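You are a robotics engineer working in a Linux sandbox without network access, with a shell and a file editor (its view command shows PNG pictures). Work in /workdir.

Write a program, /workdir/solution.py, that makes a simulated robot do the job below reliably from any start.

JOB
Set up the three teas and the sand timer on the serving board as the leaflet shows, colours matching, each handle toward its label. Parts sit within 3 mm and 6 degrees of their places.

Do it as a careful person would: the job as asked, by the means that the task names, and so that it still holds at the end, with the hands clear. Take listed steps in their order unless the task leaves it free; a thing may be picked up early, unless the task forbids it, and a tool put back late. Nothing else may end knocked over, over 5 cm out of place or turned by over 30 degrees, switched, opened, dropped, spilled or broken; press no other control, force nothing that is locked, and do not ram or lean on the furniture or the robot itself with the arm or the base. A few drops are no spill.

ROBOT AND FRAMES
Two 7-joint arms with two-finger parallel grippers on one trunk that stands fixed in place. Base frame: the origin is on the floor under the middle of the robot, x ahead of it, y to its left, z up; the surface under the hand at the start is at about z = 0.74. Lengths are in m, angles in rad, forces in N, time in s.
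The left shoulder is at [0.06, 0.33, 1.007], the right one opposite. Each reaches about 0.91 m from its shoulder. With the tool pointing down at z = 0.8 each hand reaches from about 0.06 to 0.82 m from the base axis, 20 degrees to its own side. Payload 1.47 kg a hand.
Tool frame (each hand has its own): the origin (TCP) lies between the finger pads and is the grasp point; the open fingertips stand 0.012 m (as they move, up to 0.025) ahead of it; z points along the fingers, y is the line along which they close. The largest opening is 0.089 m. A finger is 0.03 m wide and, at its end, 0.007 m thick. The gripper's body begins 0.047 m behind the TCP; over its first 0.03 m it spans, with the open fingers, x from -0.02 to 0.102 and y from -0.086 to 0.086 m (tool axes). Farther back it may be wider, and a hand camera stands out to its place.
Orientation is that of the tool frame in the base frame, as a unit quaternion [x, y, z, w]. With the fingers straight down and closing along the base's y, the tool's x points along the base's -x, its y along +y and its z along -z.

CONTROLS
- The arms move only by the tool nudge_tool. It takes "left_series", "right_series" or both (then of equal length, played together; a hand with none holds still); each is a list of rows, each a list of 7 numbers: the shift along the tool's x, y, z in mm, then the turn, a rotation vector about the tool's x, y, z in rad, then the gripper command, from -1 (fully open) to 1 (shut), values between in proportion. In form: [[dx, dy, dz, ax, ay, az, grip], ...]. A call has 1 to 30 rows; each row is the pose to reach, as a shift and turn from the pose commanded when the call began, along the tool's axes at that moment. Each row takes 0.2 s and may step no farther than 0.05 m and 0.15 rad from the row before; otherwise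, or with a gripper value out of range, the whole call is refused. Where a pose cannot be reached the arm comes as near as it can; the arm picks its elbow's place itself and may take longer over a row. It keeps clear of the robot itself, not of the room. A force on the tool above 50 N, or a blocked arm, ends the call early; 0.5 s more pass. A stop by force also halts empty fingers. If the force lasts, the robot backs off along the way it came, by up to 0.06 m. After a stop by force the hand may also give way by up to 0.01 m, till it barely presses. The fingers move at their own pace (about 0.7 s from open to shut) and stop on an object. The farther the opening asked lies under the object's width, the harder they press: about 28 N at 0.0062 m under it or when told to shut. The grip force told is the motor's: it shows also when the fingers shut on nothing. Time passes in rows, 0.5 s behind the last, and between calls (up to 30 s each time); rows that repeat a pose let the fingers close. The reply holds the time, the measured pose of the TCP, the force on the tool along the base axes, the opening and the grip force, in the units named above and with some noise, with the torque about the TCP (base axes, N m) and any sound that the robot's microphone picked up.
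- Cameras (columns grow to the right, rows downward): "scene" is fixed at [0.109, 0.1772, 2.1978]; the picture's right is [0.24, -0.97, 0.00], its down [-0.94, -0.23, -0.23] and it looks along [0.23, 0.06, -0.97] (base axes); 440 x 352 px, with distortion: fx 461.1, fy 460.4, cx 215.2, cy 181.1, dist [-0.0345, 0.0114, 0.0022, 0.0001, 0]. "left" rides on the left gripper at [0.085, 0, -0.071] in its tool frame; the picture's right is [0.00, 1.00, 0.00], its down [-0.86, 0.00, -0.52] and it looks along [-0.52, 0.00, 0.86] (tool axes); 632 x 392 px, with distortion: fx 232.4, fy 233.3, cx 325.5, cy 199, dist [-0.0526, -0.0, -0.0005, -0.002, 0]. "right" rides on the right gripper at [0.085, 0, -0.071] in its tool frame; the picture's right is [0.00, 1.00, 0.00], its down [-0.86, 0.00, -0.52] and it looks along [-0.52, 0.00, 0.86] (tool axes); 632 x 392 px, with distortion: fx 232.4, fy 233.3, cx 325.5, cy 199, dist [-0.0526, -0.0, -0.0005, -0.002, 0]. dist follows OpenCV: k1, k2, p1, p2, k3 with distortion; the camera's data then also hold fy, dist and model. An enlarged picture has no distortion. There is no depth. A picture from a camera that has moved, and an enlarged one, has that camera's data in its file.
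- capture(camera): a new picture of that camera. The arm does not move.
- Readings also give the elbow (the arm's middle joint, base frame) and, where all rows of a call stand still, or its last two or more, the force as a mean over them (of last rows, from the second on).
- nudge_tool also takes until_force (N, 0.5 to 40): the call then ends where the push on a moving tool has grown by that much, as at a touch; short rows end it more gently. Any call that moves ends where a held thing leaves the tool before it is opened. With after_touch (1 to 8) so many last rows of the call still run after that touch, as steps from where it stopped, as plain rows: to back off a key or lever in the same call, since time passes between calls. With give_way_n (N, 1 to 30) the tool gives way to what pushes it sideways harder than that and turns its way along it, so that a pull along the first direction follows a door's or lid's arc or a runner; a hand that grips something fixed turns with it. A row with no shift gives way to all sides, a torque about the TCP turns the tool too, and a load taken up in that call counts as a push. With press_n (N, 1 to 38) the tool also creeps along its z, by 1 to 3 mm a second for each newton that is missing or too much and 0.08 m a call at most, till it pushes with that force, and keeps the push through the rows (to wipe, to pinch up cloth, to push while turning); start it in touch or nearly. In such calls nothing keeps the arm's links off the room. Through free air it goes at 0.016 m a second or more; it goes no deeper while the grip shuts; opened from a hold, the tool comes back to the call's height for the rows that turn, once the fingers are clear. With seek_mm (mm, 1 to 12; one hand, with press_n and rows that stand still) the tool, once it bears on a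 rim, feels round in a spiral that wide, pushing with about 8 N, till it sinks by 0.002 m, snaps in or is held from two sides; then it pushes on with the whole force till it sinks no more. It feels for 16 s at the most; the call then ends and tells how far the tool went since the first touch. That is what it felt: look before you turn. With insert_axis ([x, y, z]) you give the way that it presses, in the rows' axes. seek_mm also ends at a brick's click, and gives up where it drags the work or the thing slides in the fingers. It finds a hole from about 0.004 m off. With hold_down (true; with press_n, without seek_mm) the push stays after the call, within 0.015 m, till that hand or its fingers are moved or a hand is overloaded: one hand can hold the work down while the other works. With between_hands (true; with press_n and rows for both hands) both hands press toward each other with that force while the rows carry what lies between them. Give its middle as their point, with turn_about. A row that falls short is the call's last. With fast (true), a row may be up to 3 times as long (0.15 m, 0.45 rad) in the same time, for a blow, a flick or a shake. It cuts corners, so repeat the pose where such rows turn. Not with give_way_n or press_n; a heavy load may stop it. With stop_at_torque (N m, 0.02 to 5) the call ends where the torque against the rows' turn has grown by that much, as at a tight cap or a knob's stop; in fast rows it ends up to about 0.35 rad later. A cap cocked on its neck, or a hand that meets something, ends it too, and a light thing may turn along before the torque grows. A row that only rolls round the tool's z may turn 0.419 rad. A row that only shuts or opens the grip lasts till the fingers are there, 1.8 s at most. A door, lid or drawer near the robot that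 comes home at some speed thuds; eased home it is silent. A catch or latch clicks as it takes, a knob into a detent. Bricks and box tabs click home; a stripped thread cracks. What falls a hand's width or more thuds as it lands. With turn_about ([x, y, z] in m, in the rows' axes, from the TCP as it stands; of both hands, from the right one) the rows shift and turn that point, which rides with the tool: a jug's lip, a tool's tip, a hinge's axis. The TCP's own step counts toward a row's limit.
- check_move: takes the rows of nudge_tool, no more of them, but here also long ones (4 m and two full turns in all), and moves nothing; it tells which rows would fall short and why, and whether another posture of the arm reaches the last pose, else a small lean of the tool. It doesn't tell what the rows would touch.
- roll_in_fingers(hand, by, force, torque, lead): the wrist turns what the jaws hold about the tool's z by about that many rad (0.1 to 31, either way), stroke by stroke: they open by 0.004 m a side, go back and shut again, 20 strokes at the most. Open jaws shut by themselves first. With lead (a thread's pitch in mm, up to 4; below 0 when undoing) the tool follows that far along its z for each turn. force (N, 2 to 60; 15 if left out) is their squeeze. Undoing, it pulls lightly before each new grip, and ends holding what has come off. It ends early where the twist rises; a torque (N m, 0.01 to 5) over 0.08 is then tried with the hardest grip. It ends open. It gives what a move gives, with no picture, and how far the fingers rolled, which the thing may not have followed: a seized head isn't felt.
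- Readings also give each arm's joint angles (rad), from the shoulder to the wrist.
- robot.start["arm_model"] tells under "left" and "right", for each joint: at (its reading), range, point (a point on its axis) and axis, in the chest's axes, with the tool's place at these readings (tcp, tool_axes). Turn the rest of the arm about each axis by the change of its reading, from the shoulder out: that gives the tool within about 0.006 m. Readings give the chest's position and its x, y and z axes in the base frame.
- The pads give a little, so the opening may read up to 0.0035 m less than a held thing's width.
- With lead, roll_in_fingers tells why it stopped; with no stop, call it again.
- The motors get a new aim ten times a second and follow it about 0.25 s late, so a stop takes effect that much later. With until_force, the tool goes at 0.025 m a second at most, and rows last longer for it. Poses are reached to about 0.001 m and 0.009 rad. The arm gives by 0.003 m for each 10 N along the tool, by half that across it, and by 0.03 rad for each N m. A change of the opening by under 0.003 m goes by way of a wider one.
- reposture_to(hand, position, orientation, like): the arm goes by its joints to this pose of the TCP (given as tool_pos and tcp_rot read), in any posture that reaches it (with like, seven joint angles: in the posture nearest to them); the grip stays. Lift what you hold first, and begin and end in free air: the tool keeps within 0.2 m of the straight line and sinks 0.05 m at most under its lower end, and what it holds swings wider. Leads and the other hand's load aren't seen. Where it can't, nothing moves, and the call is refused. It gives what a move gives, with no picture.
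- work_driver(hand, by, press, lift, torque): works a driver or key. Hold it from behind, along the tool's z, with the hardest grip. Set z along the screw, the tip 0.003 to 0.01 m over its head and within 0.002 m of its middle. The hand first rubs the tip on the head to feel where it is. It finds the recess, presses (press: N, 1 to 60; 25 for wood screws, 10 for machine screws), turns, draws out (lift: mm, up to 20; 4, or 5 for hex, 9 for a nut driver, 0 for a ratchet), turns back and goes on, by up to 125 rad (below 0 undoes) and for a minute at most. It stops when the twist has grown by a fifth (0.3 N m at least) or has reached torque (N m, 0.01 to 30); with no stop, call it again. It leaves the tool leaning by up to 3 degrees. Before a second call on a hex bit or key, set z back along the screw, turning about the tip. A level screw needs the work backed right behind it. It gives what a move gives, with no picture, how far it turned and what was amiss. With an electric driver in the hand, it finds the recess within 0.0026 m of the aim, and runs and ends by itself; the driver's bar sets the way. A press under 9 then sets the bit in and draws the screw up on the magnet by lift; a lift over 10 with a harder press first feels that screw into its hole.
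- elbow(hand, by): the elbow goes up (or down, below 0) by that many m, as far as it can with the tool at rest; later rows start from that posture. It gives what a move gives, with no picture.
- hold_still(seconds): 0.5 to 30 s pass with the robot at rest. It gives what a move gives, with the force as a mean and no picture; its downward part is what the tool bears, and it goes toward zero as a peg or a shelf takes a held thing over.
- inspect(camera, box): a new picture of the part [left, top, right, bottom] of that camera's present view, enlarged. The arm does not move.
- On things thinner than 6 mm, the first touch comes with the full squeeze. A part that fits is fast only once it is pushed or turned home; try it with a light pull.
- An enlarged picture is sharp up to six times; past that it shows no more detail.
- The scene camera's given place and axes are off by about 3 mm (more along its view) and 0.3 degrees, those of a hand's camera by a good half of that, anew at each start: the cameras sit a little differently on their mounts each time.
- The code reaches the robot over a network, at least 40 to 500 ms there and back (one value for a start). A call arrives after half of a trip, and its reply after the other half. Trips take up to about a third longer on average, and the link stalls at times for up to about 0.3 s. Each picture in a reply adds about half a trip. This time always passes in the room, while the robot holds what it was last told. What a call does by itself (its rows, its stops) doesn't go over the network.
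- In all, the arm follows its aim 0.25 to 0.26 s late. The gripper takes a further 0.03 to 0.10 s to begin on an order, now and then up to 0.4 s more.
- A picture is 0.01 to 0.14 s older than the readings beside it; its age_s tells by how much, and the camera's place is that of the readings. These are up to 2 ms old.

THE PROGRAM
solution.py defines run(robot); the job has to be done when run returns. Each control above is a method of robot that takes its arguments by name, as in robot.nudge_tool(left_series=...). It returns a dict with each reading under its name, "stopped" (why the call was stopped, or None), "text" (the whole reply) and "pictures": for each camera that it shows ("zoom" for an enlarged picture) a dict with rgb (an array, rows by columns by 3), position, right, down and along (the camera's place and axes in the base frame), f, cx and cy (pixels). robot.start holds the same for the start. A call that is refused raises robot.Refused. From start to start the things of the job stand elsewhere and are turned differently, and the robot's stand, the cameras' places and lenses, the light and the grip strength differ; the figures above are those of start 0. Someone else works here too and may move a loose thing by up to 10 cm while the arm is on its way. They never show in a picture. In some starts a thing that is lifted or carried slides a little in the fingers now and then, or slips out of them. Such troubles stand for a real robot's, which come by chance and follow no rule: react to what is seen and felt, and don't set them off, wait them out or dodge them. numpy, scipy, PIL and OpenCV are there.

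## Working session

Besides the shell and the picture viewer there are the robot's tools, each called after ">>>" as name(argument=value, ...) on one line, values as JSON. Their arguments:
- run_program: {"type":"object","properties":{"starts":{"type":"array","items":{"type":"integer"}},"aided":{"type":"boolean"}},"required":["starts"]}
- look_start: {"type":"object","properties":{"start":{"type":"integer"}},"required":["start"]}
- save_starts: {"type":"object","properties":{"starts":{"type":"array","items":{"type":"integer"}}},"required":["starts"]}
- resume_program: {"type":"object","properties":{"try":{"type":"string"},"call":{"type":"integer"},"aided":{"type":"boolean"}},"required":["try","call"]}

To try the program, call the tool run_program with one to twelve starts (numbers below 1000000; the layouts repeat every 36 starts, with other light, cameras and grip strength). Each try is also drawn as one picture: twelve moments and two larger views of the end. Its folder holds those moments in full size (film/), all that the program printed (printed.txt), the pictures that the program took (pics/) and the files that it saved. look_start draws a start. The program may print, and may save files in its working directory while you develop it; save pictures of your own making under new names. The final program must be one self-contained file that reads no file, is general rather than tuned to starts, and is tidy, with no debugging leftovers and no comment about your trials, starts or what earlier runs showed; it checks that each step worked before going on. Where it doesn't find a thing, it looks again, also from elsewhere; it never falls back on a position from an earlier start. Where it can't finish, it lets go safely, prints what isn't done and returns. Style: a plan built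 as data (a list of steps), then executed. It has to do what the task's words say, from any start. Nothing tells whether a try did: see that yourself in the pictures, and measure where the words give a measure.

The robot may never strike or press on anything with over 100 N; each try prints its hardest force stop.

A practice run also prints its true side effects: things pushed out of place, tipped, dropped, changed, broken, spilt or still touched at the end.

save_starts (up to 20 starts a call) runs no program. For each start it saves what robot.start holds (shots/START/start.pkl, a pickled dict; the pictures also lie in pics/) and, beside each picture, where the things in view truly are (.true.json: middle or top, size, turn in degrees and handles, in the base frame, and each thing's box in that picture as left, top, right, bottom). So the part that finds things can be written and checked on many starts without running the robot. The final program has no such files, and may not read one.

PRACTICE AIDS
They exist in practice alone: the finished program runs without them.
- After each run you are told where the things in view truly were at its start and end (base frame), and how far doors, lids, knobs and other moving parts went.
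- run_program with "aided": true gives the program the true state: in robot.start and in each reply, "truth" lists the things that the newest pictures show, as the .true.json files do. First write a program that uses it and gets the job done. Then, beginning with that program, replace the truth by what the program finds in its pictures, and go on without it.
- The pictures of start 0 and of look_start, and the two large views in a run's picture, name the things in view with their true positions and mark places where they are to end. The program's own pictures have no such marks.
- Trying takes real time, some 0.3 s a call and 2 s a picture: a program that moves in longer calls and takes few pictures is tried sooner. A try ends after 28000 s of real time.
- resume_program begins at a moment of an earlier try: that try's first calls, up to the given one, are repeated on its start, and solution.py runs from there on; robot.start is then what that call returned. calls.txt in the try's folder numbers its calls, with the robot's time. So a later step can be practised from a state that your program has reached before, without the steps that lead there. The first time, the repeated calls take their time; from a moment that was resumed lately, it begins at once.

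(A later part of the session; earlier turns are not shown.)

```bash
cd /workdir && cat src/30_finding.py
```

```text
# ---------------------------------------------------------------- finding things

TABLE_AREA = np.array([(0.18, -0.66), (1.12, 0.92)])
COLOURS = ("black", "green", "pink")
LANDMARKS = {"holder": [(29.1, 64)], "glass": [(29, 98), (26.6, 98)], "strainer": [(25.8, 59), (22, 59)],
             "lid": [(27, 10), (7, 26)], "timer": [(16, 76)]}
COLOURED_RIM = {"strainer": (24, 59), "lid": (19, 11.5)}
TIMER_SAND, SAND_YELLOWNESS = grid((2, -6, 12), (6, 6, 18), 1) * MM, 1.1
LEAST_MATCH = 0.4


class Chart:
    """The edges of several views laid on level planes over an area, to search for circles and lines."""
    CELL = 2 * MM

    def __init__(self, views, area):
        self.views, self.corner = views, area[0]
        self.shape = tuple(((area[1] - area[0]) / self.CELL).astype(int))
        self.planes = {}

    def plane(self, height):
        if height not in self.planes:
            total, count = 0, 0
            for view in self.views:
                field, valid = view.rectified(self.corner, self.CELL, self.shape, TABLE_Z + height)
                total, count = total + field, count + valid
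            self.planes[height] = total / (count + 0.2).astype(np.float32)[..., None]
        return self.planes[height]

    def votes(self, rows):
        """For each cell, how well the edges (all at one height) show when they are centred on it."""
        half = int(np.abs(rows[:, :2]).max() / self.CELL) + 3
        kernel = np.zeros((2 * half + 1, 2 * half + 1, 2), np.float32)
        cells = np.round(rows[:, :2] / self.CELL).astype(int) + half
        tx, ty = rows[:, 3], rows[:, 4]
        np.add.at(kernel, tuple(cells.T), np.c_[tx * tx - ty * ty, -2 * tx * ty] / len(rows))
        field = self.plane(rows[0, 2])
        return sum(cv2.filter2D(field[..., i], -1, kernel[..., i], borderType=cv2.BORDER_CONSTANT) for i in (0, 1))

    def circle_votes(self, circles):
        return np.mean([self.votes(circle(r * MM, z * MM, 200)) for r, z in circles], axis=0)

    def peaks(self, votes, count, apart=15 * MM):
        """The table points with the most votes, each with its votes."""
        cells = np.argwhere((votes == maximum_filter(votes, int(2 * apart / self.CELL))) & (votes > 0.1))
        cells = cells[np.argsort(-votes[tuple(cells.T)])[:count]]
        return [(np.r_[self.corner + cell * self.CELL, TABLE_Z], votes[tuple(cell)]) for cell in cells]

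    def value(self, votes, points):
        return sample(votes, ((points[..., :2] - self.corner) / self.CELL)[..., ::-1])


def best_views(views, thing, count=3):
    """The views that show most of the thing, from nearest."""
    def worth(view):
        return view.shows(apply(thing.pose, thing.shape.edges(EZ)[::4, :3])).mean() / norm(view.eye - thing.top)

    return sorted(views, key=worth)[-count:]


def find_board(chart):
    """The board, from its row of rings."""
    big, small = chart.circle_votes([(31, 18), (35, 18)]), chart.circle_votes([(16.8, 18), (20.8, 18)])
    rings = np.c_[np.vstack([TEA_RINGS, TIMER_RING]), np.zeros(4)]
    guesses = []
    for point, _ in chart.peaks(big, 5):
        for ring in rings[:3]:
            poses = [upright(point, yaw) @ frame(-ring) for yaw in np.arange(0, 360, 0.5) * DEG]
            places = np.array([apply(pose, rings) for pose in poses])
            votes = chart.value(big, places[:, :3]).sum(axis=1) + chart.value(small, places[:, 3:])[:, 0]
            guesses.append((votes.max(), Thing("board", poses[np.argmax(votes)])))
    guesses = [board for _, board in sorted(guesses, key=lambda guess: -guess[0])[:4]]
    return best_fit(chart.views, guesses, on_plane(5 * MM) + [swivel(EZ, 2 * DEG)])


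def find_leaflet(chart):
    """The leaflet, from the line on which it stands and from the printed frames above that line."""
    lines = []
    for yaw in np.arange(-120, -60, 1.0) * DEG:
        along = upright((0, 0, 0), yaw)[:3, 0] * LEAFLET_HALF
        votes = chart.votes(polyline([-along, along], MM))
        lines += [(score, upright(point, yaw)) for point, score in chart.peaks(votes, 30, apart=5 * MM)]
    distinct = []
    for _, pose in sorted(lines, key=lambda pair: -pair[0]):
        if len(distinct) < 80 and all(norm(apply(other, pose[:3, 3]) / (0.05, 0.006, 1)) > 1 for other in distinct):
            distinct.append(inverse(pose))
    guesses = []
    for pose in map(inverse, distinct):
        shifts = np.arange(-50, 51, 1.5) * MM
        found = outlines(chart.views, Thing("leaflet", pose))
        support = sum(o.support(shifts[:, None, None] * o.flow(slide(pose[:3, 0], 1)[None], EZ), 1.5).sum(axis=1)
                      for o in found)
        guess = Thing("leaflet", pose @ frame(EX * shifts[np.argmax(support)]))
        guesses.append((np.max(support) / (sum(map(len, found)) + 100), guess))
    guesses = [leaflet for _, leaflet in sorted(guesses, key=lambda pair: -pair[0])[:4]]
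    return best_fit(chart.views, guesses, on_plane(10 * MM) + [swivel(EZ, 2 * DEG)])


def best_fit(views, guesses, freedoms):
    fits = [fit(best_views(views, guess, 4), guess, freedoms) for guess in guesses]
    thing, score = max(fits, key=lambda pair: pair[1], default=(None, 0))
    return thing if score > LEAST_MATCH else None


def table_colour(views):
    return np.median(np.vstack([view.rgb[::6, ::6].reshape(-1, 3) for view in views]), axis=0)


def colour_name(rgb, table):
    """Which tea colour some pixels have, under the light that the table's colour tells."""
    if len(rgb) < 5:
        return None
    red, green, _ = np.median(rgb, axis=0) / table
    if red > 1.35 * green and red > 0.35:
        return "pink"
    if green > 1.35 * red and green > 0.15:
        return "green"
    return "black" if green < 0.65 else None


def part_colour(views, part):
    radius, height = COLOURED_RIM[part.kind]
    points = apply(part.pose, circle(radius * MM, height * MM)[:, :3])
    return colour_name(np.vstack([view.colours(points) for view in views]), table_colour(views))


def label_colours(views, board):
    """The colour of the label in front of each tea ring: the greenest, the reddest and the one between."""
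    patch = np.array([(side * x, y, 0) for side in (-1, 1) for x in range(24, 30) for y in range(-5, 6)]) * MM
    redness = []
    for x, _ in TEA_RINGS:
        points = apply(board.pose, patch + (x, LABEL_Y, BOARD_FLOOR))
        red, green, _ = np.median(np.vstack([view.colours(points) for view in views]), axis=0)
        redness.append(red / green)
    return [("green", "black", "pink")[rank] for rank in np.argsort(np.argsort(redness))]


def bulb_yellowness(views, timer):
    """How yellow the bulb at a timer's foot looks beside the brass posts; if it is hidden, the least for sand."""
    rgb = np.zeros((0, 3))
    for view in views:
        x, y, z = unit(apply(inverse(timer.pose), view.eye) - TIMER_SAND.mean(axis=0))
        if -0.5 < z < 0.97:
            rgb = np.vstack([rgb, view.colours(apply(timer.pose @ upright((0, 0, 0), np.arctan2(y, x)), TIMER_SAND))])
    if not len(rgb):
        return SAND_YELLOWNESS
    _, green, blue = (rgb.clip(1) / table_colour(views)).T
    return np.quantile(green / blue, 0.25)


def right_way_round(views, timer):
    """The timer itself, or the same with its ends swapped, so that the end with the sand is its foot."""
    swapped = timer.at(timer.pose @ frame(EZ * timer.shape.height, EX * np.pi))
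    return max(timer, swapped, key=lambda end: bulb_yellowness(views, end))


def oriented(views, part):
    """A holder turned to where its handle shows, a lying timer to where its sand does."""
    if part.kind == "timer" and part.lies:
        return right_way_round(views, part)
    return fit_handle(views, part)[0] if part.kind == "holder" else part


def faintest_landmark(views, part, others):
    return min(match(views, part, others, lambda _: circle(r * MM, z * MM)) for r, z in LANDMARKS[part.kind])


def find_parts(chart, wanted, known):
    """Standing parts for as many of the wanted (kind, colour) pairs as show clear of the known things."""
    wanted, candidates = list(wanted), []
    for kind in dict.fromkeys(kind for kind, _ in wanted):
        for point, _ in chart.peaks(chart.circle_votes(LANDMARKS[kind]), 14):
            guess = Thing(kind, upright(point))
            if not any(overlap(guess, thing) for thing in known):
                views = best_views(chart.views, guess)
                part, score = fit(views, guess, on_plane(4 * MM), known)
                part.colour = part_colour(views, part) if kind in COLOURED_RIM else None
                if score > LEAST_MATCH and faintest_landmark(views, part, known) > 0.28:
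                    candidates.append((score, part))
    found = []
    for _, part in sorted(candidates, key=lambda pair: -pair[0]):
        if (part.kind, part.colour) in wanted and not any(overlap(part, other) for other in found):
            wanted.remove((part.kind, part.colour))
            found.append(oriented(best_views(chart.views, part, 2), part))
    return found


def fallen_votes(chart, kind):
    """The poses, over the origin, in which a fallen part may rest, each with the chart's votes for it."""
    yield frame(EZ * BOARD_FLOOR), chart.circle_votes(np.add(LANDMARKS[kind], (0, BOARD_FLOOR / MM)))
    for floor, heading in itertools.product((0, BOARD_FLOOR), AZIMUTHS if kind in LYING_LEAN else []):
        pose = lying(kind, EZ * floor, heading)
        shape, eye = Thing(kind, pose).shape, apply(inverse(pose), EZ)
        rows = shape.edges(eye)
        rows = rows[~shape.hides(rows[:, :3], eye)]
        points, tangents = apply(pose, rows[:, :3]), rows[:, 3:] @ pose[:3, :3].T
        points[:, 2] = points[:, 2].mean().round(3)
        yield pose, chart.votes(np.c_[points, tangents])


def fit_fallen(views, guess, known):
    """A fallen part fitted to the pictures from a rough guess, and how well they show it there."""
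    return fit(views, search(views, guess, guess.leeway(10 * MM), known), guess.leeway(4 * MM), known)


def find_fallen(chart, kind, colour, known):
    """A part that lies on its side or stands on the board, from views in which all other edges are wiped out."""
    terrain, guesses = Terrain(known), []
    for pose, votes in fallen_votes(chart, kind):
        for point, count in chart.peaks(votes, 3):
            guess = Thing(kind, shifted(pose, point), colour)
            points = guess.points(20)
            guess.askew = terrain.heights[terrain.cells(points)].any()
            if guess.askew or points[:, 2].min() < TABLE_Z + MM:
                guesses.append((count, guess))
    tried, fits = [], []
    for _, guess in sorted(guesses, key=lambda pair: -pair[0]):
        if len(tried) == 20 or sum(norm(guess.middle - other.middle) < 0.04 for other in tried) >= 10:
            continue
        tried.append(guess)
        views = best_views(chart.views, guess)
        part, score = fit_fallen(views, guess, known)
        debug('      cand', part.middle, 'lean %.0f score %.2f' % (lean_of(part.pose) / DEG, score), part.askew, level=2)  #DBG
        if score > 0.3 and (colour is None or part_colour(views, part) == colour):
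            fits.append((score - 0.04 * part.askew, oriented(views, part)))
    return max(fits, key=lambda pair: pair[0], default=(0, None))[1]


def find_on_seat(views, place, known):
    """A part that fell into or onto the part below its place; None unless each of its landmarks shows there."""
    views = best_views(views, place)
    part, _ = fit_fallen(views, replace(place, askew=True), known)
    if faintest_landmark(views, part, known) < 0.56:
        return None
    return part if part.top[2] > place.top[2] + 3 * MM else place.at(upright((*part.top[:2], place.foot[2])))


def sighting(view, part, things):
    """Where, in the camera's frame, a picture shows the middle of a part's top; None unless it shows clearly."""
    others = [thing for thing in things if thing is not part]
    if Outline(view, part, others).share > 0.75:
        seen, score = fit([view], part, on_plane(6 * MM) + [slide(unit(part.top - view.eye), 6 * MM)], others)
        if score > 0.55:
            return apply(inverse(view.pose), seen.top)
    return None


def calibrate(cameras, views, parts, things):
    """Corrects the cameras' mounts and the parts' places so that all sightings of the parts agree."""
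    spreads = np.r_[([2 * MM] * 3 + [0.2 * DEG] * 3) * len(cameras), [5 * MM] * 2 * len(parts)]
    starts = [part.pose for part in parts]
    sightings = [(view, part, point) for view in views for part in parts
                 if (point := sighting(view, part, things)) is not None]

    def sighting_misfit(view, part, point):
        gap, distance = apply(inverse(view.pose), part.top) - point, norm(point)
        across = np.cross(gap, unit(point)) / (0.1 * MM + 0.3 * distance / view.focus[0])
        return np.r_[across, gap @ unit(point) / (0.5 * MM * (distance / 0.15) ** 3)]

    def misfit(errors):
        mount_errors, shifts = np.split(errors * spreads, [6 * len(cameras)])
        for camera, error in zip(cameras, mount_errors.reshape(-1, 6)):
            camera.mount = frame(error[:3], error[3:])
        for part, start, shift in zip(parts, starts, shifts.reshape(-1, 2)):
            part.pose = shifted(start, (*shift, 0))
        return np.concatenate([errors / 2] + list(itertools.starmap(sighting_misfit, sightings)))

    misfit(least_squares(misfit, np.zeros(len(spreads)), loss="soft_l1").x)


def overlap(part, thing):
    """Whether a part standing on the table would be inside another thing."""
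    x, y, _ = apply(inverse(thing.pose), part.foot)
    if thing.kind == "board":
        return abs(x) < BOARD_HALF[0] and abs(y) < BOARD_HALF[1]
    if thing.kind == "leaflet":
        return abs(x) < LEAFLET_HALF and 0 < y < 2 * LEAFLET_DEPTH
    return norm((part.foot - thing.foot)[:2]) < 0.8 * (part.shape.radius + thing.shape.radius)
```

```bash
cd /workdir && cat src/60_job.py
```

```text
# ---------------------------------------------------------------- the job

@dataclass(frozen=True)
class Fit:
    """How a kind of part sits on the kind below it: the heights, over that one's foot, of its own foot
    when it is home and when it is about to enter, and how far off the middle it may be aimed."""
    below: str
    home: float
    mouth: float
    play: float = 0.0


FITS = {"holder": Fit("board", BOARD_FLOOR, 19 * MM), "timer": Fit("board", BOARD_FLOOR, 20.5 * MM),
        "glass": Fit("holder", 16 * MM, 64 * MM, 1.1 * MM), "strainer": Fit("glass", 53 * MM, 98 * MM, 1.1 * MM),
        "lid": Fit("strainer", 52 * MM, 59 * MM, 0.5 * MM)}
RINGS = np.vstack([TEA_RINGS, TIMER_RING])
PARTS = [("holder", None)] * 3 + [("glass", None)] * 3 + [("timer", None)] + \
    list(itertools.product(("strainer", "lid"), COLOURS))
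LOOKOUT_Z = 1.24
LOOKOUTS = {"left": [(0.46, 0.3), (0.76, 0.3), (0.73, 0.58), (0.46, 0.6)],
            "right": [(0.46, -0.3), (0.76, -0.3), (0.72, -0.02), (0.46, 0.0)]}
OTHER_ANGLES = [(0.0, 0.0), (0.07, 0.12), (-0.07, -0.1)]
NUDGES = np.array([(0, 0), (0, 0), (0.9, 0), (-0.9, 0), (0, 0.9), (0, -0.9), (1.8, 0), (-1.8, 0)]) * MM
MOST_OFFSET, MOST_GAP, MOST_TURN = 2.4 * MM, 2.5 * MM, 3 * DEG
ATTEMPTS = 8


@dataclass(frozen=True)
class Step:
    """One part goes to its seat on one ring of the board."""
    kind: str
    ring: int
    colour: str | None = None

    def __str__(self):
        return f"{self.colour or ''} {self.kind} on ring {self.ring + 1}".strip()


def lookout(side, x, y):
    """The tool's pose from which its camera looks down on the table from high over that point, or near it."""
    hand = attitude(0, 15 * DEG)
    return from_polar(side, *polar(shifted(hand, np.array([x, y, LOOKOUT_Z]) - apply(hand, CAMERA_AT)), side))


def around(point, radius, high=0.0):
    return np.vstack([circle(radius, z, 12)[:, :3] for z in (0, high)]) + point


class Table:
    """What is known of the things on the table, and the arms that look at them and move them."""

    def __init__(self, robot):
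        self.arms = {side: Arm(robot, side) for side in SHOULDERS}
        self.things, self.seated, self.board_while_empty = [], {}, {}
        self.board = self.outline = self.labels = self.working = self.first_shift = self.first_views = None

    def others(self, *things):
        return [thing for thing in self.things if thing not in things]

    def parts(self):
        return [thing for thing in self.things if thing.kind in GRIPS]

    def loose(self):
        return [part for part in self.parts() if part not in self.seated.values()]

    def missing(self):
        """The kind and colour of each part that is neither known to be on the table nor in a hand."""
        known = self.things + [arm.part for arm in self.arms.values() if arm.part]
        return list((Counter(PARTS) - Counter((thing.kind, thing.colour) for thing in known)).elements())

    def lacks(self, step):
        return (step.kind, step.colour) in self.missing()

    def support(self, step):
        below = FITS[step.kind].below
        return self.board if below == "board" else self.seated[below, step.ring]

    def place(self, step):
        """The step's part as it should sit when the job is done.

        A ring shows best while it is empty, so that measure of it holds unless the board has clearly moved since.
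        """
        height, below = 0.0, step.kind
        while below != "board":
            height, below = height + FITS[below].home, FITS[below].below
        on_board = frame((*RINGS[step.ring], height))
        now, before = self.board.pose @ on_board, self.board_while_empty.get(step.ring, self.board.pose) @ on_board
        return Thing(step.kind, before if shake(now, before)[0] < MOST_OFFSET else now, step.colour)

    def goal(self, step):
        """The step's part as near to its place as the part below it allows."""
        place, support, fitting = self.place(step), self.support(step), FITS[step.kind]
        astray = (apply(support.pose, EZ * fitting.mouth) - place.foot) * (1, 1, 0) * (support is not self.board)
        return place.at(shifted(place.pose, unit(astray) * max(norm(astray) - fitting.play, 0)))

    # Moving about

    def use(self, side):
        """The arm on that side, with the other one out of its way."""
        if self.working not in (None, side):
            self.park()
        self.working = side
        return self.arms[side]

    def park(self):
        self.travel(self.arms[self.working], lookout(self.working, *PARKING[self.working]))

    def hover(self, arm, hand):
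        """The pose straight above a tool pose from which the arm may move sideways."""
        return shifted(hand, EZ * hover_rise(hand[None], arm.side, arm.skin, Terrain(self.things))[0])

    def near_hover(self, arm, hand):
        """A hovering pose within reach, above a tool pose or drawn in from it."""
        for _ in range(3):
            hand = from_polar(arm.side, *polar(self.hover(arm, hand), arm.side))
        return hand

    def rise(self, arm):
        arm.move(self.hover(arm, arm.aim), pace=0.02)

    def travel(self, arm, goal):
        """Moves over the things to a hovering pose."""
        route = plan_route(arm.side, arm.aim, goal, arm.skin, Terrain(self.things))
        if not route:
            raise Setback(f"the {arm.side} arm finds no way")
        arm.cruise(route)

    def straighten(self, arm):
        """Takes an arm high up and then, in its plain posture, to its parking place."""
        distance, bearing, height, twist, tilt = polar(arm.aim, arm.side)
        arm.follow([from_polar(arm.side, distance, bearing, z, twist, tilt) for z in np.linspace(height, 1.15, 6)])
        arm.reposture(lookout(arm.side, *PARKING[arm.side]))

    # Looking

    def survey(self, shift):
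        """Looks over the whole table, finds the things and corrects the cameras' mounts on them."""
        for arm in self.arms.values():
            self.straighten(arm)
        self.first_shift, self.first_views = shift, self.overview(shift)
        views, chart = self.first_views, Chart(self.first_views, TABLE_AREA)
        furniture = [find_board(chart), find_leaflet(chart)]
        if not all(furniture):
            raise Setback("the board and the leaflet are not both to be seen")
        self.board, self.things = furniture[0], furniture + find_parts(chart, PARTS, furniture)
        debug('found', len(self.things))  #DBG
        self.seek_everywhere(OTHER_ANGLES[1:])
        landmarks = [thing for thing in self.things if thing.kind in ("strainer", "lid", "glass")]
        close = self.circle_round("right", landmarks) + self.circle_round("left", landmarks)
        calibrate([arm.camera for arm in self.arms.values()], views + close, landmarks, self.things)
        for thing in self.others(*landmarks):
            thing.pose = fit(best_views(views, thing), thing, on_plane(5 * MM), self.others(thing))[0].pose
        for arm in self.arms.values(): debug('mount', arm.camera.mount[:3, 3] / MM, turn_of(arm.camera.mount) / DEG)  #DBG
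        self.labels = label_colours(best_views(views, self.board), self.board)
        points = np.vstack([thing.points(50) for thing in self.things])
        self.outline = cv2.convexHull(points[:, :2].astype(np.float32))
        for view in views:
            view.wipe(self.parts())

    def overview(self, shift):
        """Pictures of the whole table, from the lookouts of both arms shifted by that much."""
        views = []
        for side, lookouts in LOOKOUTS.items():
            arm = self.use(side)
            for x, y in np.add(lookouts, shift):
                self.travel(arm, lookout(side, x, y))
                views.append(arm.look(around((x + 0.14, y, TABLE_Z), 0.31)))
        return views

    def circle_round(self, side, parts):
        """Close pictures from all sides of a part in easy reach, at best of a strainer, whose rim is sharpest."""
        def drawback(part):
            return 5 * (polar(part.pose, side)[0] - 0.52) ** 2 + (0 if part.kind == "strainer" else 0.1)

        arm, views = self.use(side), []
        for part in sorted(parts, key=drawback)[:3]:
            bearing, sightings = polar(part.pose, side)[1], 0
            for twist, aside in ((-120, 0), (0, 0.11), (0, -0.11), (120, 0)):
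                hand = self.near_hover(arm, shifted(attitude(bearing + twist * DEG, 0), part.top) @ frame(EY * aside))
                if strain_of(hand, side) < LAST_RESORT:
                    self.travel(arm, hand)
                    views.append(arm.look(around(part.foot, part.shape.radius + 0.01, part.shape.height)))
                    sightings += sighting(views[-1], part, self.things) is not None
            if sightings >= 3:
                break
        return views

    def screens(self, arm, thing):
        """The things that may hide a thing from an arm's camera."""
        return self.others(thing) + ([arm.load] if arm.part else [])

    def share_seen(self, arm, view, thing):
        return Outline(view, thing, self.screens(arm, thing)).share

    def move_board(self, pose):
        """Notes a new pose for the board, and for what sits on it."""
        change = pose @ inverse(self.board.pose)
        for thing in [self.board, *self.seated.values()]:
            thing.pose = change @ thing.pose
        for ring in set(range(len(RINGS))) - {ring for _, ring in self.seated}:
            self.board_while_empty[ring] = pose

    def remeasure(self, arm, view, thing):
        """Updates a thing's pose from a picture; tells whether it still shows about there."""
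        fitted, score = refit(view, thing, self.screens(arm, thing))
        debug('     ', thing, 'moved', (fitted.foot - thing.foot)[:2] / MM, 'score %.2f share %.2f' % (score, self.share_seen(arm, view, thing)), level=1 if score < .5 else 2)  #DBG
        if score < LEAST_MATCH:
            return False
        if thing is self.board:
            self.move_board(fitted.pose)
        else:
            thing.pose = fitted.pose
        return True

    def review(self, arm, point):
        """Checks that the loose parts round a point still stand where they stood, and seeks those that don't."""
        view = arm.look()
        moved = [part for part in self.loose() if norm((part.foot - point)[:2]) < 0.22
                 and self.share_seen(arm, view, part) > 0.7 and not self.remeasure(arm, view, part)]
        if moved:
            self.things = self.others(*moved)
            self.seek(arm, moved[0].foot)
            raise Setback(f"the {moved[0]} is not where it was")

    def look_down(self, arm, point, radius):
        """A chart of the table round a point, from two pictures taken high above it."""
        views = []
        for aside in (-0.06, 0.06):
            self.travel(arm, lookout(arm.side, max(point[0] - 0.08, 0.4), point[1] + aside))
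            views.append(arm.look(around((*point[:2], TABLE_Z), radius)))
        return Chart(views, point[:2] + [[-radius], [radius]])

    def seek(self, arm, point):
        """Looks for the missing parts round a point."""
        debug('   missing', self.missing())  #DBG
        self.things += find_parts(self.look_down(arm, point, 0.22), self.missing(), self.things)

    def seek_everywhere(self, shifts):
        """Looks over the whole table, from other angles each time, as long as parts are missing."""
        for shift in shifts:
            if self.missing():
                debug('   seek everywhere')  #DBG
                self.things += find_parts(Chart(self.overview(shift), TABLE_AREA), self.missing(), self.things)

    def seek_fallen(self, step):
        """Looks over the whole table for the step's part, which may have fallen over, or onto the board."""
        views = self.overview(self.first_shift)
        self.things += find_parts(Chart(views, TABLE_AREA), self.missing(), self.things)
        if self.lacks(step):
            debug('   seek fallen', step)  #DBG
            part = self.support(step) is not self.board and find_on_seat(views, self.place(step), self.things)
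            for view, earlier in zip(views, self.first_views):
                view.wipe(self.parts(), earlier)
            if part := part or find_fallen(Chart(views, TABLE_AREA), step.kind, step.colour, self.things):
                debug('   fallen', part, part.middle, 'lean %.0f' % (lean_of(part.pose) / DEG), part.askew)  #DBG
                note_truth('fallen', part)  #DBG
                self.things.append(part)

    def review_board(self, arm):
        """Finds the board anew, and forgets the seated parts that no longer show on it."""
        chart = self.look_down(arm, self.board.foot, 0.32)
        board = find_board(chart)
        if board:
            self.move_board(board.pose)
        for key, part in reversed(list(self.seated.items())):
            covered = any(shares_axis(other, part) and other.foot[2] > part.foot[2] for other in self.things)
            if not covered: debug('     final', part, *[f'{(f.foot - part.foot) / MM} {sc:.2f}' for f, sc in [fit(chart.views, part, on_plane(4 * MM), self.others(part))]])  #DBG
            if not covered and fit(chart.views, part, on_plane(4 * MM), self.others(part))[1] < LEAST_MATCH:
                self.things.remove(self.seated.pop(key))
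        debug('   seek board', board and board.foot, self.missing())  #DBG

    # Taking and setting down

    def take(self, transfer):
        """Picks a part up and lifts it clear."""
        arm, part, grip = self.use(transfer.side), transfer.part, transfer.grip
        arm.set_opening(grip.approach)
        self.travel(arm, self.hover(arm, part.pose @ transfer.grasp))
        self.review(arm, part.foot)
        over = grip.high - grip.low + 12 * MM
        arm.move(shifted(part.pose @ transfer.grasp, EZ * over), pace=0.01, until_force=2 * TOUCH)
        view = arm.look(part.points(20))
        if not self.remeasure(arm, view, part):
            self.things.remove(part)
            self.rise(arm)
            self.seek(arm, part.foot)
            raise Setback(f"the {part} is not under the hand")
        if part.kind == "timer" and (swapped := right_way_round([view], part)) is not part:
            part.pose = swapped.pose
            raise Setback(f"the {part} has its sand at the other end")
        hand = part.pose @ transfer.grasp
        part.pose = with_handle([view], part).pose
        note_truth('pre-grasp', part)  #DBG
        arm.move(shifted(hand, EZ * (over - 6 * MM)), hand, pace=5 * MM, until_force=2 * TOUCH)
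        arm.set_opening(0)
        debug('   gripped', arm.opening, 'pose err', (arm.pose - hand)[:3, 3] / MM)  #DBG
        if abs(arm.opening - grip.width) > 4 * MM:
            raise Setback(f"the fingers missed the {part}")
        arm.part, arm.grip, arm.hold = part, grip, inverse(arm.pose) @ part.pose
        arm.hold[1, 3] = 0
        self.things.remove(part)
        self.rise(arm)
        self.check_load(arm)
        return arm

    def check_load(self, arm, also=np.zeros((0, 3)), behind=None):
        """Measures how the part hangs in the fingers, from a picture that also shows some other points."""
        view = arm.look(np.vstack([also, arm.load.points(20)]))
        load, score = fit_load(view, arm.load, behind)
        debug('   in hand w', arm.opening, apply(inverse(frame(arm.load.foot, EZ * azimuth_of(arm.pose))), load.foot) / MM, 'pitch %.1f' % (turn_of(load.pose @ inverse(arm.load.pose)) @ arm.pose[:3, 1] / DEG), '%.2f' % score)  #DBG
        if score > 0.3:
            arm.hold = inverse(arm.pose) @ with_handle([view], load).pose
        note_truth('in hand', arm.load)  #DBG
        return view

    def stance(self, arm, *goals):
        """The goal at which the held part is best set down, and its turn about its axis; a holder isn't turned."""
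        turns = np.array([upright((0, 0, 0), yaw) for yaw in ([0] if arm.part.kind == "holder" else AZIMUTHS)])
        costs = np.array([stance_costs(goal.pose @ turns @ inverse(arm.hold), arm.side, goal, arm.grip, self.things)
                          + RELAY_COST * goal.lies for goal in goals])
        if not np.isfinite(costs).any():
            raise Setback(f"the {arm.side} arm can't reach the place of the {arm.part}")
        goal, turn = np.unravel_index(np.argmin(costs), costs.shape)
        return goals[goal], turns[turn]

    def lower(self, arm, pose, entry):
        """Lowers the held part from that height onto a pose, by touch; tells how far above it the part stopped.

        A part that comes down off the middle is eased up and set down again.
        """
        hand = pose @ inverse(arm.hold)
        free = arm.follow([shifted(hand, EZ * entry)], pace=5 * MM, until_force=TOUCH)
        debug('   entry err', (arm.load.foot - pose[:3, 3]) / MM)  #DBG
        for most_offset in np.array([0.8, 0.8, 0.9, 1.1, 1.3, 1.5]) * MM:
            if free and arm.follow([shifted(hand, EZ * 3 * MM)], pace=(1.5 * MM + entry / 20), until_force=TOUCH):
                arm.follow([shifted(hand, -EZ * 4 * MM)], pace=1.5 * MM, until_force=TOUCH)
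            gap = arm.load.foot - pose[:3, 3]
            debug('   touch', gap / MM, arm.reply['stopped'] and 'stop')  #DBG
            if gap[2] > MOST_GAP or norm(gap[:2]) < most_offset:
                break
        return gap[2]

    def let_go(self, arm, height):
        """Opens the fingers round the part, which rests at that height, and rises off it."""
        part, grip = arm.part, arm.grip
        part.pose, part.askew = resting(arm.load, height), False
        arm.set_opening(grip.release)
        arm.part = None
        self.things.append(part)
        arm.move(shifted(arm.aim, EZ * (grip.high - grip.low + 15 * MM)), pace=8 * MM)
        return part

    def put_aside(self, arm, *goals):
        """Sets the held part down on a free spot of the table, at one of the goals."""
        goal, turn = self.stance(arm, *goals)
        pose = goal.pose @ turn
        self.travel(arm, self.hover(arm, pose @ inverse(arm.hold)))
        self.review(arm, goal.foot)
        self.check_load(arm)
        if self.lower(arm, pose, 12 * MM) > 7 * MM:
            raise Setback(f"something is under the {goal}")
        self.let_go(arm, TABLE_Z)
        self.rise(arm)

    def find_seat(self, arm, step, turn):
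        """Brings the held part over its seat, after a look at the seat from the side."""
        support = self.support(step)
        hand = self.goal(step).pose @ turn @ inverse(arm.hold)
        aside = hand[:3, 1] * 0.07 * np.sign(hand[:3, 1] @ (arm.pose - hand)[:3, 3])
        for _ in range(2):
            self.travel(arm, self.near_hover(arm, shifted(hand, aside)))
            view = arm.look(around(self.goal(step).foot, 0.11))
            if self.remeasure(arm, view, self.board) and self.remeasure(arm, view, support):
                return self.travel(arm, self.hover(arm, self.goal(step).pose @ turn @ inverse(arm.hold)))
            aside = -aside
        self.review_board(arm)
        raise Setback(f"the {support} is not where it was")

    def seat(self, arm, step):
        """Sets the held part on its seat and looks whether it sits right."""
        support, entry = self.support(step), FITS[step.kind].mouth - FITS[step.kind].home
        _, turn = self.stance(arm, self.goal(step))
        self.find_seat(arm, step, turn)
        for nudge in NUDGES:
            goal = self.goal(step)
            arm.move(shifted(goal.pose @ turn @ inverse(arm.hold), EZ * (entry + 18 * MM)), pace=0.015,
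                     until_force=2 * TOUCH)
            view = self.check_load(arm, around(goal.foot + EZ * entry, 0.04), support)
            seen = self.share_seen(arm, view, support) > (0.1 if support is self.board else 0.3)
            if seen and not self.remeasure(arm, view, support):
                raise Setback(f"the {support} is not where it was")
            pose = shifted(self.goal(step).pose @ turn, attitude(azimuth_of(arm.pose), 0)[:3, :2] @ nudge)
            if self.lower(arm, pose, entry + 1.5 * MM) < MOST_GAP:
                break
        else:
            raise Setback(f"the {arm.part} does not go in")
        part = self.let_go(arm, pose[2, 3])
        if not self.sits_right(arm, step, part):
            raise Setback(f"the {part} does not sit right")
        self.seated[step.kind, step.ring] = part

    def sits_right(self, arm, step, part):
        """Whether the rising hand sees the part at the step's place, a holder with its handle toward the label."""
        place, region = self.place(step), around(part.foot, part.shape.radius + 0.03, part.shape.height)
        view, turn = arm.look(region), 0.0
        seen = self.remeasure(arm, view, part)
        self.rise(arm)
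        if part.kind == "holder":
            part.pose = with_handle([view, arm.look(region)], part, least=0).pose
            turn = abs(wrap(yaw_of(part.pose) - yaw_of(place.pose)))
        debug('   seated', seen, 'vs ring', (part.foot - place.foot) / MM, 'turn %.1f' % (turn / DEG))  #DBG
        note_truth('seated', part)  #DBG
        return seen and norm(part.foot - place.foot) < MOST_OFFSET and turn < MOST_TURN

    # Steps

    def choose(self, step):
        """The transfer that serves the step best; equal parts are shared out among the rings that still need one."""
        if self.lacks(step):
            self.seek_fallen(step)
        if self.lacks(step):
            self.seek_everywhere(OTHER_ANGLES[1:])
        if self.lacks(step):
            raise Setback(f"a {step.kind} is not to be seen")
        parts = [part for part in self.loose() if (part.kind, part.colour) == (step.kind, step.colour)]
        in_the_way = [part for part in parts if part.askew or shares_axis(part, self.place(step))]
        parts = in_the_way or [part for part in parts if not part.lies] or parts
        steps = [step] + [Step(step.kind, ring) for ring in range(3)
                          if ring != step.ring and (step.kind, ring) not in self.seated][:len(parts) - 1]
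        transfers = [[plan_transfer(part, self.place(each), self.things) for part in parts] for each in steps]
        costs = np.minimum([[transfer.cost for transfer in row] for row in transfers], 2 * RELAY_COST)
        return transfers[0][linear_sum_assignment(costs)[1][0]]

    def relay(self, transfer):
        """Puts the part on a free spot if it lies, or if it gets to its goal more easily from there.

        Returns the transfer that remains.
        """
        part, goal = transfer.part, transfer.goal
        if part.lies or transfer.cost > RELAY_COST + 0.3:
            first = plan_relay(part, goal, self.things, self.outline)
            if first.cost < transfer.cost + LAST_RESORT * part.lies:
                debug('relay', part, first.side, 'cost %.1f' % first.cost, 'tilt %.0f' % (tilt_of(first.grasp) / DEG), first.part.foot, first.goal.foot, 'lean %.0f' % (lean_of(first.goal.pose) / DEG), 'grip %.0f' % (first.grip.low / MM))  #DBG
                self.put_aside(self.take(first), first.goal)
                return plan_transfer(part, goal, self.things)
        return transfer

    def perform(self, step):
        """Brings the step's part to its seat."""
        transfer = self.relay(self.choose(step))
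        if transfer.part.lies:
            transfer = self.relay(transfer)
        if not np.isfinite(transfer.cost):
            raise Setback(f"the {transfer.part} is out of reach")
        debug(step, transfer.side, 'cost %.1f' % transfer.cost, 'tilt %.0f' % (tilt_of(transfer.grasp) / DEG), transfer.part.foot)  #DBG
        self.seat(self.take(transfer), step)

    def free_hand(self, arm, attempt):
        """Leaves the arm empty-handed and above everything, with what it held on a free spot."""
        arm.set_opening(0 if arm.part else arm.opening + 10 * MM)
        self.rise(arm)
        if arm.dropped:
            point, arm.dropped = arm.dropped.foot, None
            self.seek(arm, point)
        elif arm.part:
            spots = free_spots(self.things, self.outline, [SHOULDERS[arm.side]])
            self.put_aside(arm, *stops(arm.part, spots[attempt:attempt + 1], self.things))

    def recover(self):
        """Frees the working arm and gives it its plain posture again; tells whether that went well."""
        arm = self.arms[self.working]
        for attempt in range(4):
            try:
                self.free_hand(arm, attempt)
                self.straighten(arm)
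                return True
            except Setback as setback:
                print(setback)
        return False

    def withdraw(self):
        """Takes the working hand clear; what it still holds is first lowered straight down until it rests."""
        arm = self.arms[self.working]
        with contextlib.suppress(Setback):
            if arm.part:
                arm.follow([shifted(arm.aim, EZ * (TABLE_Z - 4 * MM - arm.load.foot[2]))], 4 * MM, until_force=TOUCH)
                self.let_go(arm, arm.load.foot[2])
            self.rise(arm)
            self.park()


def with_handle(views, part, least=0.3):
    """A holder turned a little, to where the pictures show its handle that clearly; any other part as it is."""
    if part.kind == "holder":
        turned, score = fit_handle(views, part, span=20 * DEG)
        debug('      handle %.1f %.2f' % (wrap(yaw_of(turned.pose) - yaw_of(part.pose)) / DEG, score))  #DBG
        if score > least:
            return turned
    return part


def make_plan(table):
    """The leaflet's steps: holders, glasses, strainers, lids, then the timer."""
    teas = [Step(kind, ring, colour if kind in COLOURED_RIM else None)
            for kind in ("holder", "glass", "strainer", "lid") for ring, colour in enumerate(table.labels)]
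    return teas + [Step("timer", 3)]


def execute(table, plan):
    """Works through the plan, trying a step again after a setback; returns the steps that are not done."""
    setbacks = Counter()
    while (left := [step for step in plan if (step.kind, step.ring) not in table.seated]) \
            and setbacks[left[0]] < ATTEMPTS:
        try:
            table.perform(left[0])
            if len(left) == 1:
                table.review_board(table.use("left"))
        except Setback as setback:
            print(f"{left[0]}: {setback}")
            setbacks[left[0]] += 1
            if not table.recover():
                break
    return left


def run(robot):
    table = Table(robot)
    for shift in OTHER_ANGLES:
        try:
            table.survey(shift)
            break
        except Setback as setback:
            print(f"survey: {setback}")
    else:
        return print("not done: all steps")
    for step in execute(table, make_plan(table)):
        print(f"not done: {step}")
    table.withdraw()
```

```bash
cd /workdir && cat src/20_vision.py
```

```text
# ---------------------------------------------------------------- pictures

def contrast_field(rgb):
    """The structure tensor (xx, xy, yy) of a colour picture, relative to its local brightness."""
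    red, green, blue = cv2.split(cv2.GaussianBlur(rgb, (0, 0), 0.7))
    grey = (red + green + blue) / 3
    layers = cv2.merge([grey, 1.2 * (red - green), (red + green) / 2 - blue])
    light = 8 * (cv2.GaussianBlur(grey, (0, 0), 6) + 25)[..., None]
    dx, dy = cv2.Sobel(layers, -1, 1, 0) / light, cv2.Sobel(layers, -1, 0, 1) / light
    return cv2.merge([(dx * dx).sum(axis=2), (dx * dy).sum(axis=2), (dy * dy).sum(axis=2)])


def direction_field(tensor, noise):
    """Edge directions as doubled angles, with a length from 0 (no edge) to 1 (a clear edge)."""
    xx, xy, yy = cv2.split(tensor)
    return cv2.merge([xx - yy, 2 * xy]) / (xx + yy + np.float32(noise ** 2))[..., None]


def sample(image, pixels, method=cv2.INTER_LINEAR):
    """The picture's values at pixels of shape (rows, columns, 2)."""
    return cv2.remap(np.float32(image), np.float32(pixels), None, method)


def given_pose(picture):
    axes = np.column_stack([picture[name] for name in ("right", "down", "along")])
    return frame(picture["position"], Rotation.from_matrix(axes).as_rotvec())


class Camera:
    """The errors of a hand camera's given poses: bias is fixed in the base frame, mount rides with the hand."""

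    def __init__(self):
        self.on_hand, self.bias, self.mount = CAMERA_ON_HAND, np.eye(4), np.eye(4)
        self.rows, self.gaps = [np.eye(3, 6, 3)], [np.zeros((3, 2))]

    def compare(self, given, hand):
        """Learns the bias, and the given pose on the hand, from the tool's pose at the time of a picture."""
        expected = hand @ CAMERA_ON_HAND
        self.rows.append(np.c_[np.eye(3), hand[:3, :3]])
        self.gaps.append(np.c_[(given - expected)[:3, 3], turn_of(given @ inverse(expected))])
        bias, offset = np.split(np.linalg.lstsq(np.vstack(self.rows), np.vstack(self.gaps), rcond=None)[0], 2)
        self.bias, self.on_hand = frame(*bias.T), displaced(CAMERA_ON_HAND, offset.T.ravel(), CAMERA_AT)

    def unbiased(self, given):
        pose = np.eye(4)
        pose[:3, :3], pose[:3, 3] = self.bias[:3, :3].T @ given[:3, :3], (given - self.bias)[:3, 3]
        return pose


class View:
    """A hand camera's picture, taken with the fingers at some opening."""

    def __init__(self, picture, camera, opening):
        self.given, self.camera, self.opening = given_pose(picture), camera, opening
        self.focus = np.array([picture["f"], picture.get("fy", picture["f"])])
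        self.centre = np.array([picture["cx"], picture["cy"]])
        self.distortion = picture.get("dist", (0, 0, 0, 0, 0))
        self.rgb, self.size = picture["rgb"], np.array(picture["rgb"].shape[1::-1])
        self.tensor, self.blurred = contrast_field(self.rgb.astype(np.float32)), {}
        self.noise = max(3 * float(np.percentile(self.strength, 35)), 0.012)
        self.kept = np.ones(self.rgb.shape[:2], bool)

    def directions(self, blur):
        """The blurred edge directions; those of the least and of the latest blur are remembered."""
        blur = round(blur, 1)
        if blur not in self.blurred:
            self.blurred = dict(sorted(self.blurred.items())[:1])
            self.blurred[blur] = cv2.GaussianBlur(direction_field(self.tensor, self.noise), (0, 0), blur)
        return self.blurred[blur]

    @property
    def strength(self):
        return np.sqrt(self.tensor[..., 0] + self.tensor[..., 2])

    @property
    def pose(self):
        return self.camera.unbiased(self.given) @ self.camera.mount

    @property
    def hand(self):
        return self.camera.unbiased(self.given) @ inverse(self.camera.on_hand)

    @property
    def eye(self):
        return self.pose[:3, 3]

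    def project(self, points):
        local = apply(inverse(self.pose), points)
        x, y = np.moveaxis(np.clip(local[..., :2] / np.maximum(local[..., 2:], 1e-3), -2, 2), -1, 0)
        k1, k2, p1, p2, k3 = self.distortion
        if k1:
            r2 = np.minimum(x * x + y * y, 4)
            radial = 1 + r2 * (k1 + r2 * (k2 + r2 * k3))
            x, y = (x * radial + 2 * p1 * x * y + p2 * (r2 + 2 * x * x),
                    y * radial + 2 * p2 * x * y + p1 * (r2 + 2 * y * y))
        return np.stack([x, y], axis=-1) * self.focus + self.centre

    def frames(self, pixels, margin=3):
        return ((pixels > margin) & (pixels < self.size - 1 - margin)).all(axis=-1)

    def behind_hand(self, points):
        """Which points the fingers or the palm cover."""
        local = inverse(self.hand)
        eye, boxes = apply(local, self.eye), hand_boxes(self.opening)[:-2]
        ray = (apply(local, points) - eye)[:, None] + 1e-9
        low, high = (boxes[:, 0] - MM - eye) / ray, (boxes[:, 1] + MM - eye) / ray
        enter, leave = np.minimum(low, high).max(axis=2), np.maximum(low, high).min(axis=2)
        return ((enter < leave) & (enter < 1) & (leave > 0)).any(axis=1)

    def shows(self, points, things=()):
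        """Which points lie in the picture, covered neither by the hand nor by one of the things."""
        seen = self.frames(self.project(points))
        seen[seen] = ~self.behind_hand(points[seen])
        rays = unit(points - self.eye)
        for thing in things:
            near = seen & (norm(np.cross(rays, thing.middle - self.eye)) < 0.06)
            if near.any():
                seen[near] = ~thing.hides(points[near], self.eye)
        return seen

    def colours(self, points, things=()):
        points = points[self.shows(points, things)]
        return sample(self.rgb, self.project(points)[None])[0] if len(points) else np.zeros((0, 3))

    def wipe(self, things, earlier=None):
        """Wipes out the edges of some things, and those that an earlier picture from the same place had too."""
        old = np.zeros_like(self.strength)
        if earlier:
            corners = [view.project(circle(0.2, TABLE_Z, 4, self.eye)[:, :3]) for view in (earlier, self)]
            clear = earlier.strength * (earlier.strength > earlier.noise)
            old = cv2.warpPerspective(clear, cv2.getPerspectiveTransform(*np.float32(corners)), self.size)
        for thing in things:
            columns, rows = self.project(thing.points()).clip(0, self.size - 1).astype(int).T
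            old[rows, columns] = np.inf
        self.keep(maximum_filter(old, 5) <= 0.7 * self.strength)

    def keep(self, pixels):
        self.kept, self.tensor, self.blurred = self.kept & pixels, self.tensor * pixels[..., None], {}

    def without(self, thing):
        """The same view with a strip, some two millimetres wide, wiped out along each of a thing's edges."""
        view, outline, kept = copy.copy(self), Outline(self, thing), np.ones(self.kept.shape, np.uint8)
        for point, pixel, (x, y) in zip(outline.points, outline.pixels, outline.normals):
            millimetre = MM * self.focus[0] / norm(point - self.eye)
            ends = np.rint(pixel + np.outer((-2, 2), (y, -x)) * millimetre).astype(int)
            cv2.line(kept, *ends, 0, round(2 * millimetre) + 2)
        view.keep(kept > 0)
        return view

    def rectified(self, corner, cell, shape, height):
        """The edge directions laid on a level plane (rows along x, columns along y), and where they are valid."""
        rows, columns = np.indices(shape, dtype=np.float32)
        points = np.dstack([corner[0] + cell * rows, corner[1] + cell * columns, np.full(shape, height)])
        pixels = self.project(points).astype(np.float32)
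        valid = self.frames(pixels)
        coarse = self.behind_hand(points[::4, ::4].reshape(-1, 3)).reshape(points[::4, ::4].shape[:2])
        valid &= ~np.kron(maximum_filter(coarse, 3), np.ones((4, 4), bool))[:shape[0], :shape[1]]
        rgb = cv2.remap(np.float32(self.rgb), pixels, None, cv2.INTER_LINEAR, borderMode=cv2.BORDER_REPLICATE)
        return direction_field(contrast_field(rgb), self.noise) * (valid * sample(self.kept, pixels))[..., None], valid


class Outline:
    """The edges that a thing should show in a view, or only some of them, and how they move when the thing does."""

    def __init__(self, view, thing, others=(), edges=None):
        eye = apply(inverse(thing.pose), view.eye)
        rows = (edges or thing.shape.edges)(eye)
        rows = rows[~thing.shape.hides(rows[:, :3], eye)]
        points, tangents = apply(thing.pose, rows[:, :3]), rows[:, 3:] @ thing.pose[:3, :3].T
        seen = view.shows(points, others)
        self.view, self.points, self.share = view, points[seen], seen.mean() if len(seen) else 0.0
        self.pixels = view.project(self.points)
        along = unit(view.project(self.points + 1e-4 * tangents[seen]) - self.pixels)
        self.normals = along[:, ::-1] * (-1, 1)
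        self.doubled = np.c_[self.normals[:, 0] ** 2 - self.normals[:, 1] ** 2, 2 * self.normals.prod(axis=1)]

    def __len__(self):
        return len(self.points)

    def flow(self, twists, pivot):
        """Pixel shifts, of shape (twists, points, 2), that the twists give."""
        speed = twists[:, None, :3] + np.cross(twists[:, None, 3:], self.points - pivot)
        return (self.view.project(self.points + 0.01 * speed) - self.pixels) / 0.01

    def slopes(self, twists, pivot):
        """Pixel shifts along the normals, of shape (points, twists), that the twists give."""
        return (self.flow(twists, pivot) * self.normals).sum(axis=2).T

    def support(self, shifts=0.0, blur=0.6):
        """How clearly each point, moved by the shifts, lies on an edge of its own direction."""
        pixels = (self.pixels + shifts).reshape(-1, len(self), 2)
        return (sample(self.view.directions(blur), pixels) * self.doubled).sum(axis=2)

    def offsets(self, reach):
        """The distance in pixels along each normal to the nearest clear edge, NaN where there is none."""
        steps = np.arange(-reach, reach + 0.05, 0.1)
        pixels = self.pixels[:, None] + self.normals[:, None] * steps[:, None]
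        xx, xy, yy = np.moveaxis(sample(self.view.tensor, pixels, cv2.INTER_CUBIC), -1, 0)
        nx, ny = self.normals.T[..., None]
        across = xx * nx * nx + 2 * xy * nx * ny + yy * ny * ny
        peak = (across == maximum_filter(across, (1, 7))) & (across > 0.75 * (xx + yy))
        peak &= across > (0.7 * self.view.noise) ** 2
        peak[:, [0, -1]] = False
        best = np.argmax(peak * np.abs(across) ** 0.25 * np.exp(-(steps / reach) ** 2), axis=1)
        return np.where(peak.any(axis=1), steps[best], np.nan)


def outlines(views, thing, others=(), edges=None):
    found = [Outline(view, thing, others, edges) for view in views]
    return [outline for outline in found if len(outline) >= 10]


def match(views, thing, others=(), edges=None):
    """How well the pictures show the thing at its pose, from 0 to 1."""
    found = outlines(views, thing, others, edges)
    return sum(o.support().sum() for o in found) / (sum(map(len, found)) + 15)


def solve_robustly(rows, offsets, taken):
    """The step that brings model edges onto seen edges, with little weight on strays.

    A spring pulls each freedom back against what was taken of it; it decides where the edges tell little.
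    """
    rows, offsets = rows[np.isfinite(offsets)], offsets[np.isfinite(offsets)]
    step, spring = np.zeros(len(taken)), 15 * np.eye(len(taken))
    for scale in (2.0, 1.0, 0.6, 0.5, 0.5):
        weighted = rows.T / (1 + ((offsets - rows @ step) / scale) ** 2)
        step = np.linalg.solve(weighted @ rows + spring, weighted @ offsets - spring @ taken)
    return step


def search(views, thing, freedoms, others=()):
    """The thing moved, within its freedoms, to about where the pictures support it best."""
    twists, scale = np.array(freedoms), 1.0
    trials = np.random.default_rng(0).uniform(-1, 1, (min(25 * 3 ** len(twists), 1500), len(twists)))
    trials[0] = 0
    while found := outlines(views, thing, others):
        flows = [outline.flow(twists * scale, thing.top) for outline in found]
        spreads = [np.sqrt((flow ** 2).sum(axis=2).mean(axis=1).max()) for flow in flows]
        score = sum(outline.support(np.tensordot(trials, flow, 1), max(0.6, spread / 9)).sum(axis=1)
                    for outline, flow, spread in zip(found, flows, spreads))
        best = trials[np.argmax(score * (1 - 0.03 * norm(trials) ** 2))]
        thing = thing.at(displaced(thing.pose, best @ twists * scale, thing.top))
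        if max(spreads) < 2.5:
            break
        scale *= 0.3 if len(twists) < 3 else 0.5
    return thing


def refine(views, thing, freedoms, others=(), edges=None, reaches=(2.5, 1.5, 1.2)):
    """The thing moved, within its freedoms, exactly onto the edges nearby."""
    twists, taken = np.array(freedoms), np.zeros(len(freedoms))
    for reach in reaches:
        found = outlines(views, thing, others, edges)
        if not found:
            break
        rows = np.vstack([o.slopes(twists, thing.top) for o in found])
        offsets = np.concatenate([o.offsets(reach) for o in found])
        step = solve_robustly(rows, offsets, taken)
        taken += step
        thing = thing.at(displaced(thing.pose, step @ twists, thing.top))
    return thing


def fit(views, thing, freedoms, others=()):
    """The thing fitted to the pictures, and how well they show it there."""
    thing = refine(views, search(views, thing, freedoms, others), freedoms, others)
    return thing, match(views, thing, others)


def refit(view, thing, others):
    """A known thing fitted to a new picture; it leaves the edges next to it only for clearly better ones."""
    near, far = (fit([view], thing, thing.leeway(extent), others) for extent in (MM, 4 * MM))
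    return far if far[1] > near[1] + 0.07 or norm(far[0].foot - near[0].foot) < MM else near


def fit_handle(views, thing, others=(), span=np.pi):
    """The holder turned about its axis, by up to span, to where its handle shows, and how well."""
    def turned(angle):
        return thing.at(thing.pose @ upright((0, 0, 0), angle))

    handle = thing.shape.handle_edges
    angles = np.linspace(-span, span, 2 * min(round(span / (0.5 * DEG)), 90) + 1)
    best = turned(max(angles, key=lambda angle: match(views, turned(angle), others, handle)))
    best = refine(views, best, [swivel(thing.pose[:3, 2], 3 * DEG)], others, handle)
    return best, match(views, best, others, handle)


def fit_load(view, load, behind=None):
    """A held part fitted to a picture; it may have slid along the pads, or turned between them.

    The edges of a thing behind it are no sign of that, and a turn can't be told where the part is seen end on.
    """
    closing = view.hand[:3, 1]
    end_on = abs(unit(view.eye - load.foot) @ load.pose[:3, 2]) > np.cos(13 * DEG)

    def freedoms(along, sinking, pitching):
        return [slide(unit(np.cross(closing, EZ)), along), slide(closing, MM), slide(EZ, sinking),
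                swivel(closing, pitching)]

    def fitted(views, guess, searched):
        found = refine(views, search(views, guess, searched), slight, reaches=(4, 3, 2, 1.5, 1.2))
        return found, match(views, found)

    def credit(found, score):
        return score - 0.05 - 0.01 * lean_of(found.pose @ inverse(load.pose)) / DEG

    slight, wide = freedoms(2 * MM, MM, DEG), freedoms(5 * MM, 3 * MM, DEG if end_on else 7 * DEG)
    kept = fitted([view], load, slight[:2])
    if kept[1] > 0.72:
        return kept
    clean = view.without(behind) if behind else view
    guesses = [load.at(shifted(load.pose, -EZ * sunk * MM)) for sunk in range(-4, 33, 4)]
    slid = max((fitted([clean], guess, wide) for guess in guesses), key=lambda pair: credit(*pair))
    return fitted([view], slid[0], slight[:2]) if credit(*slid) > kept[1] else kept
```

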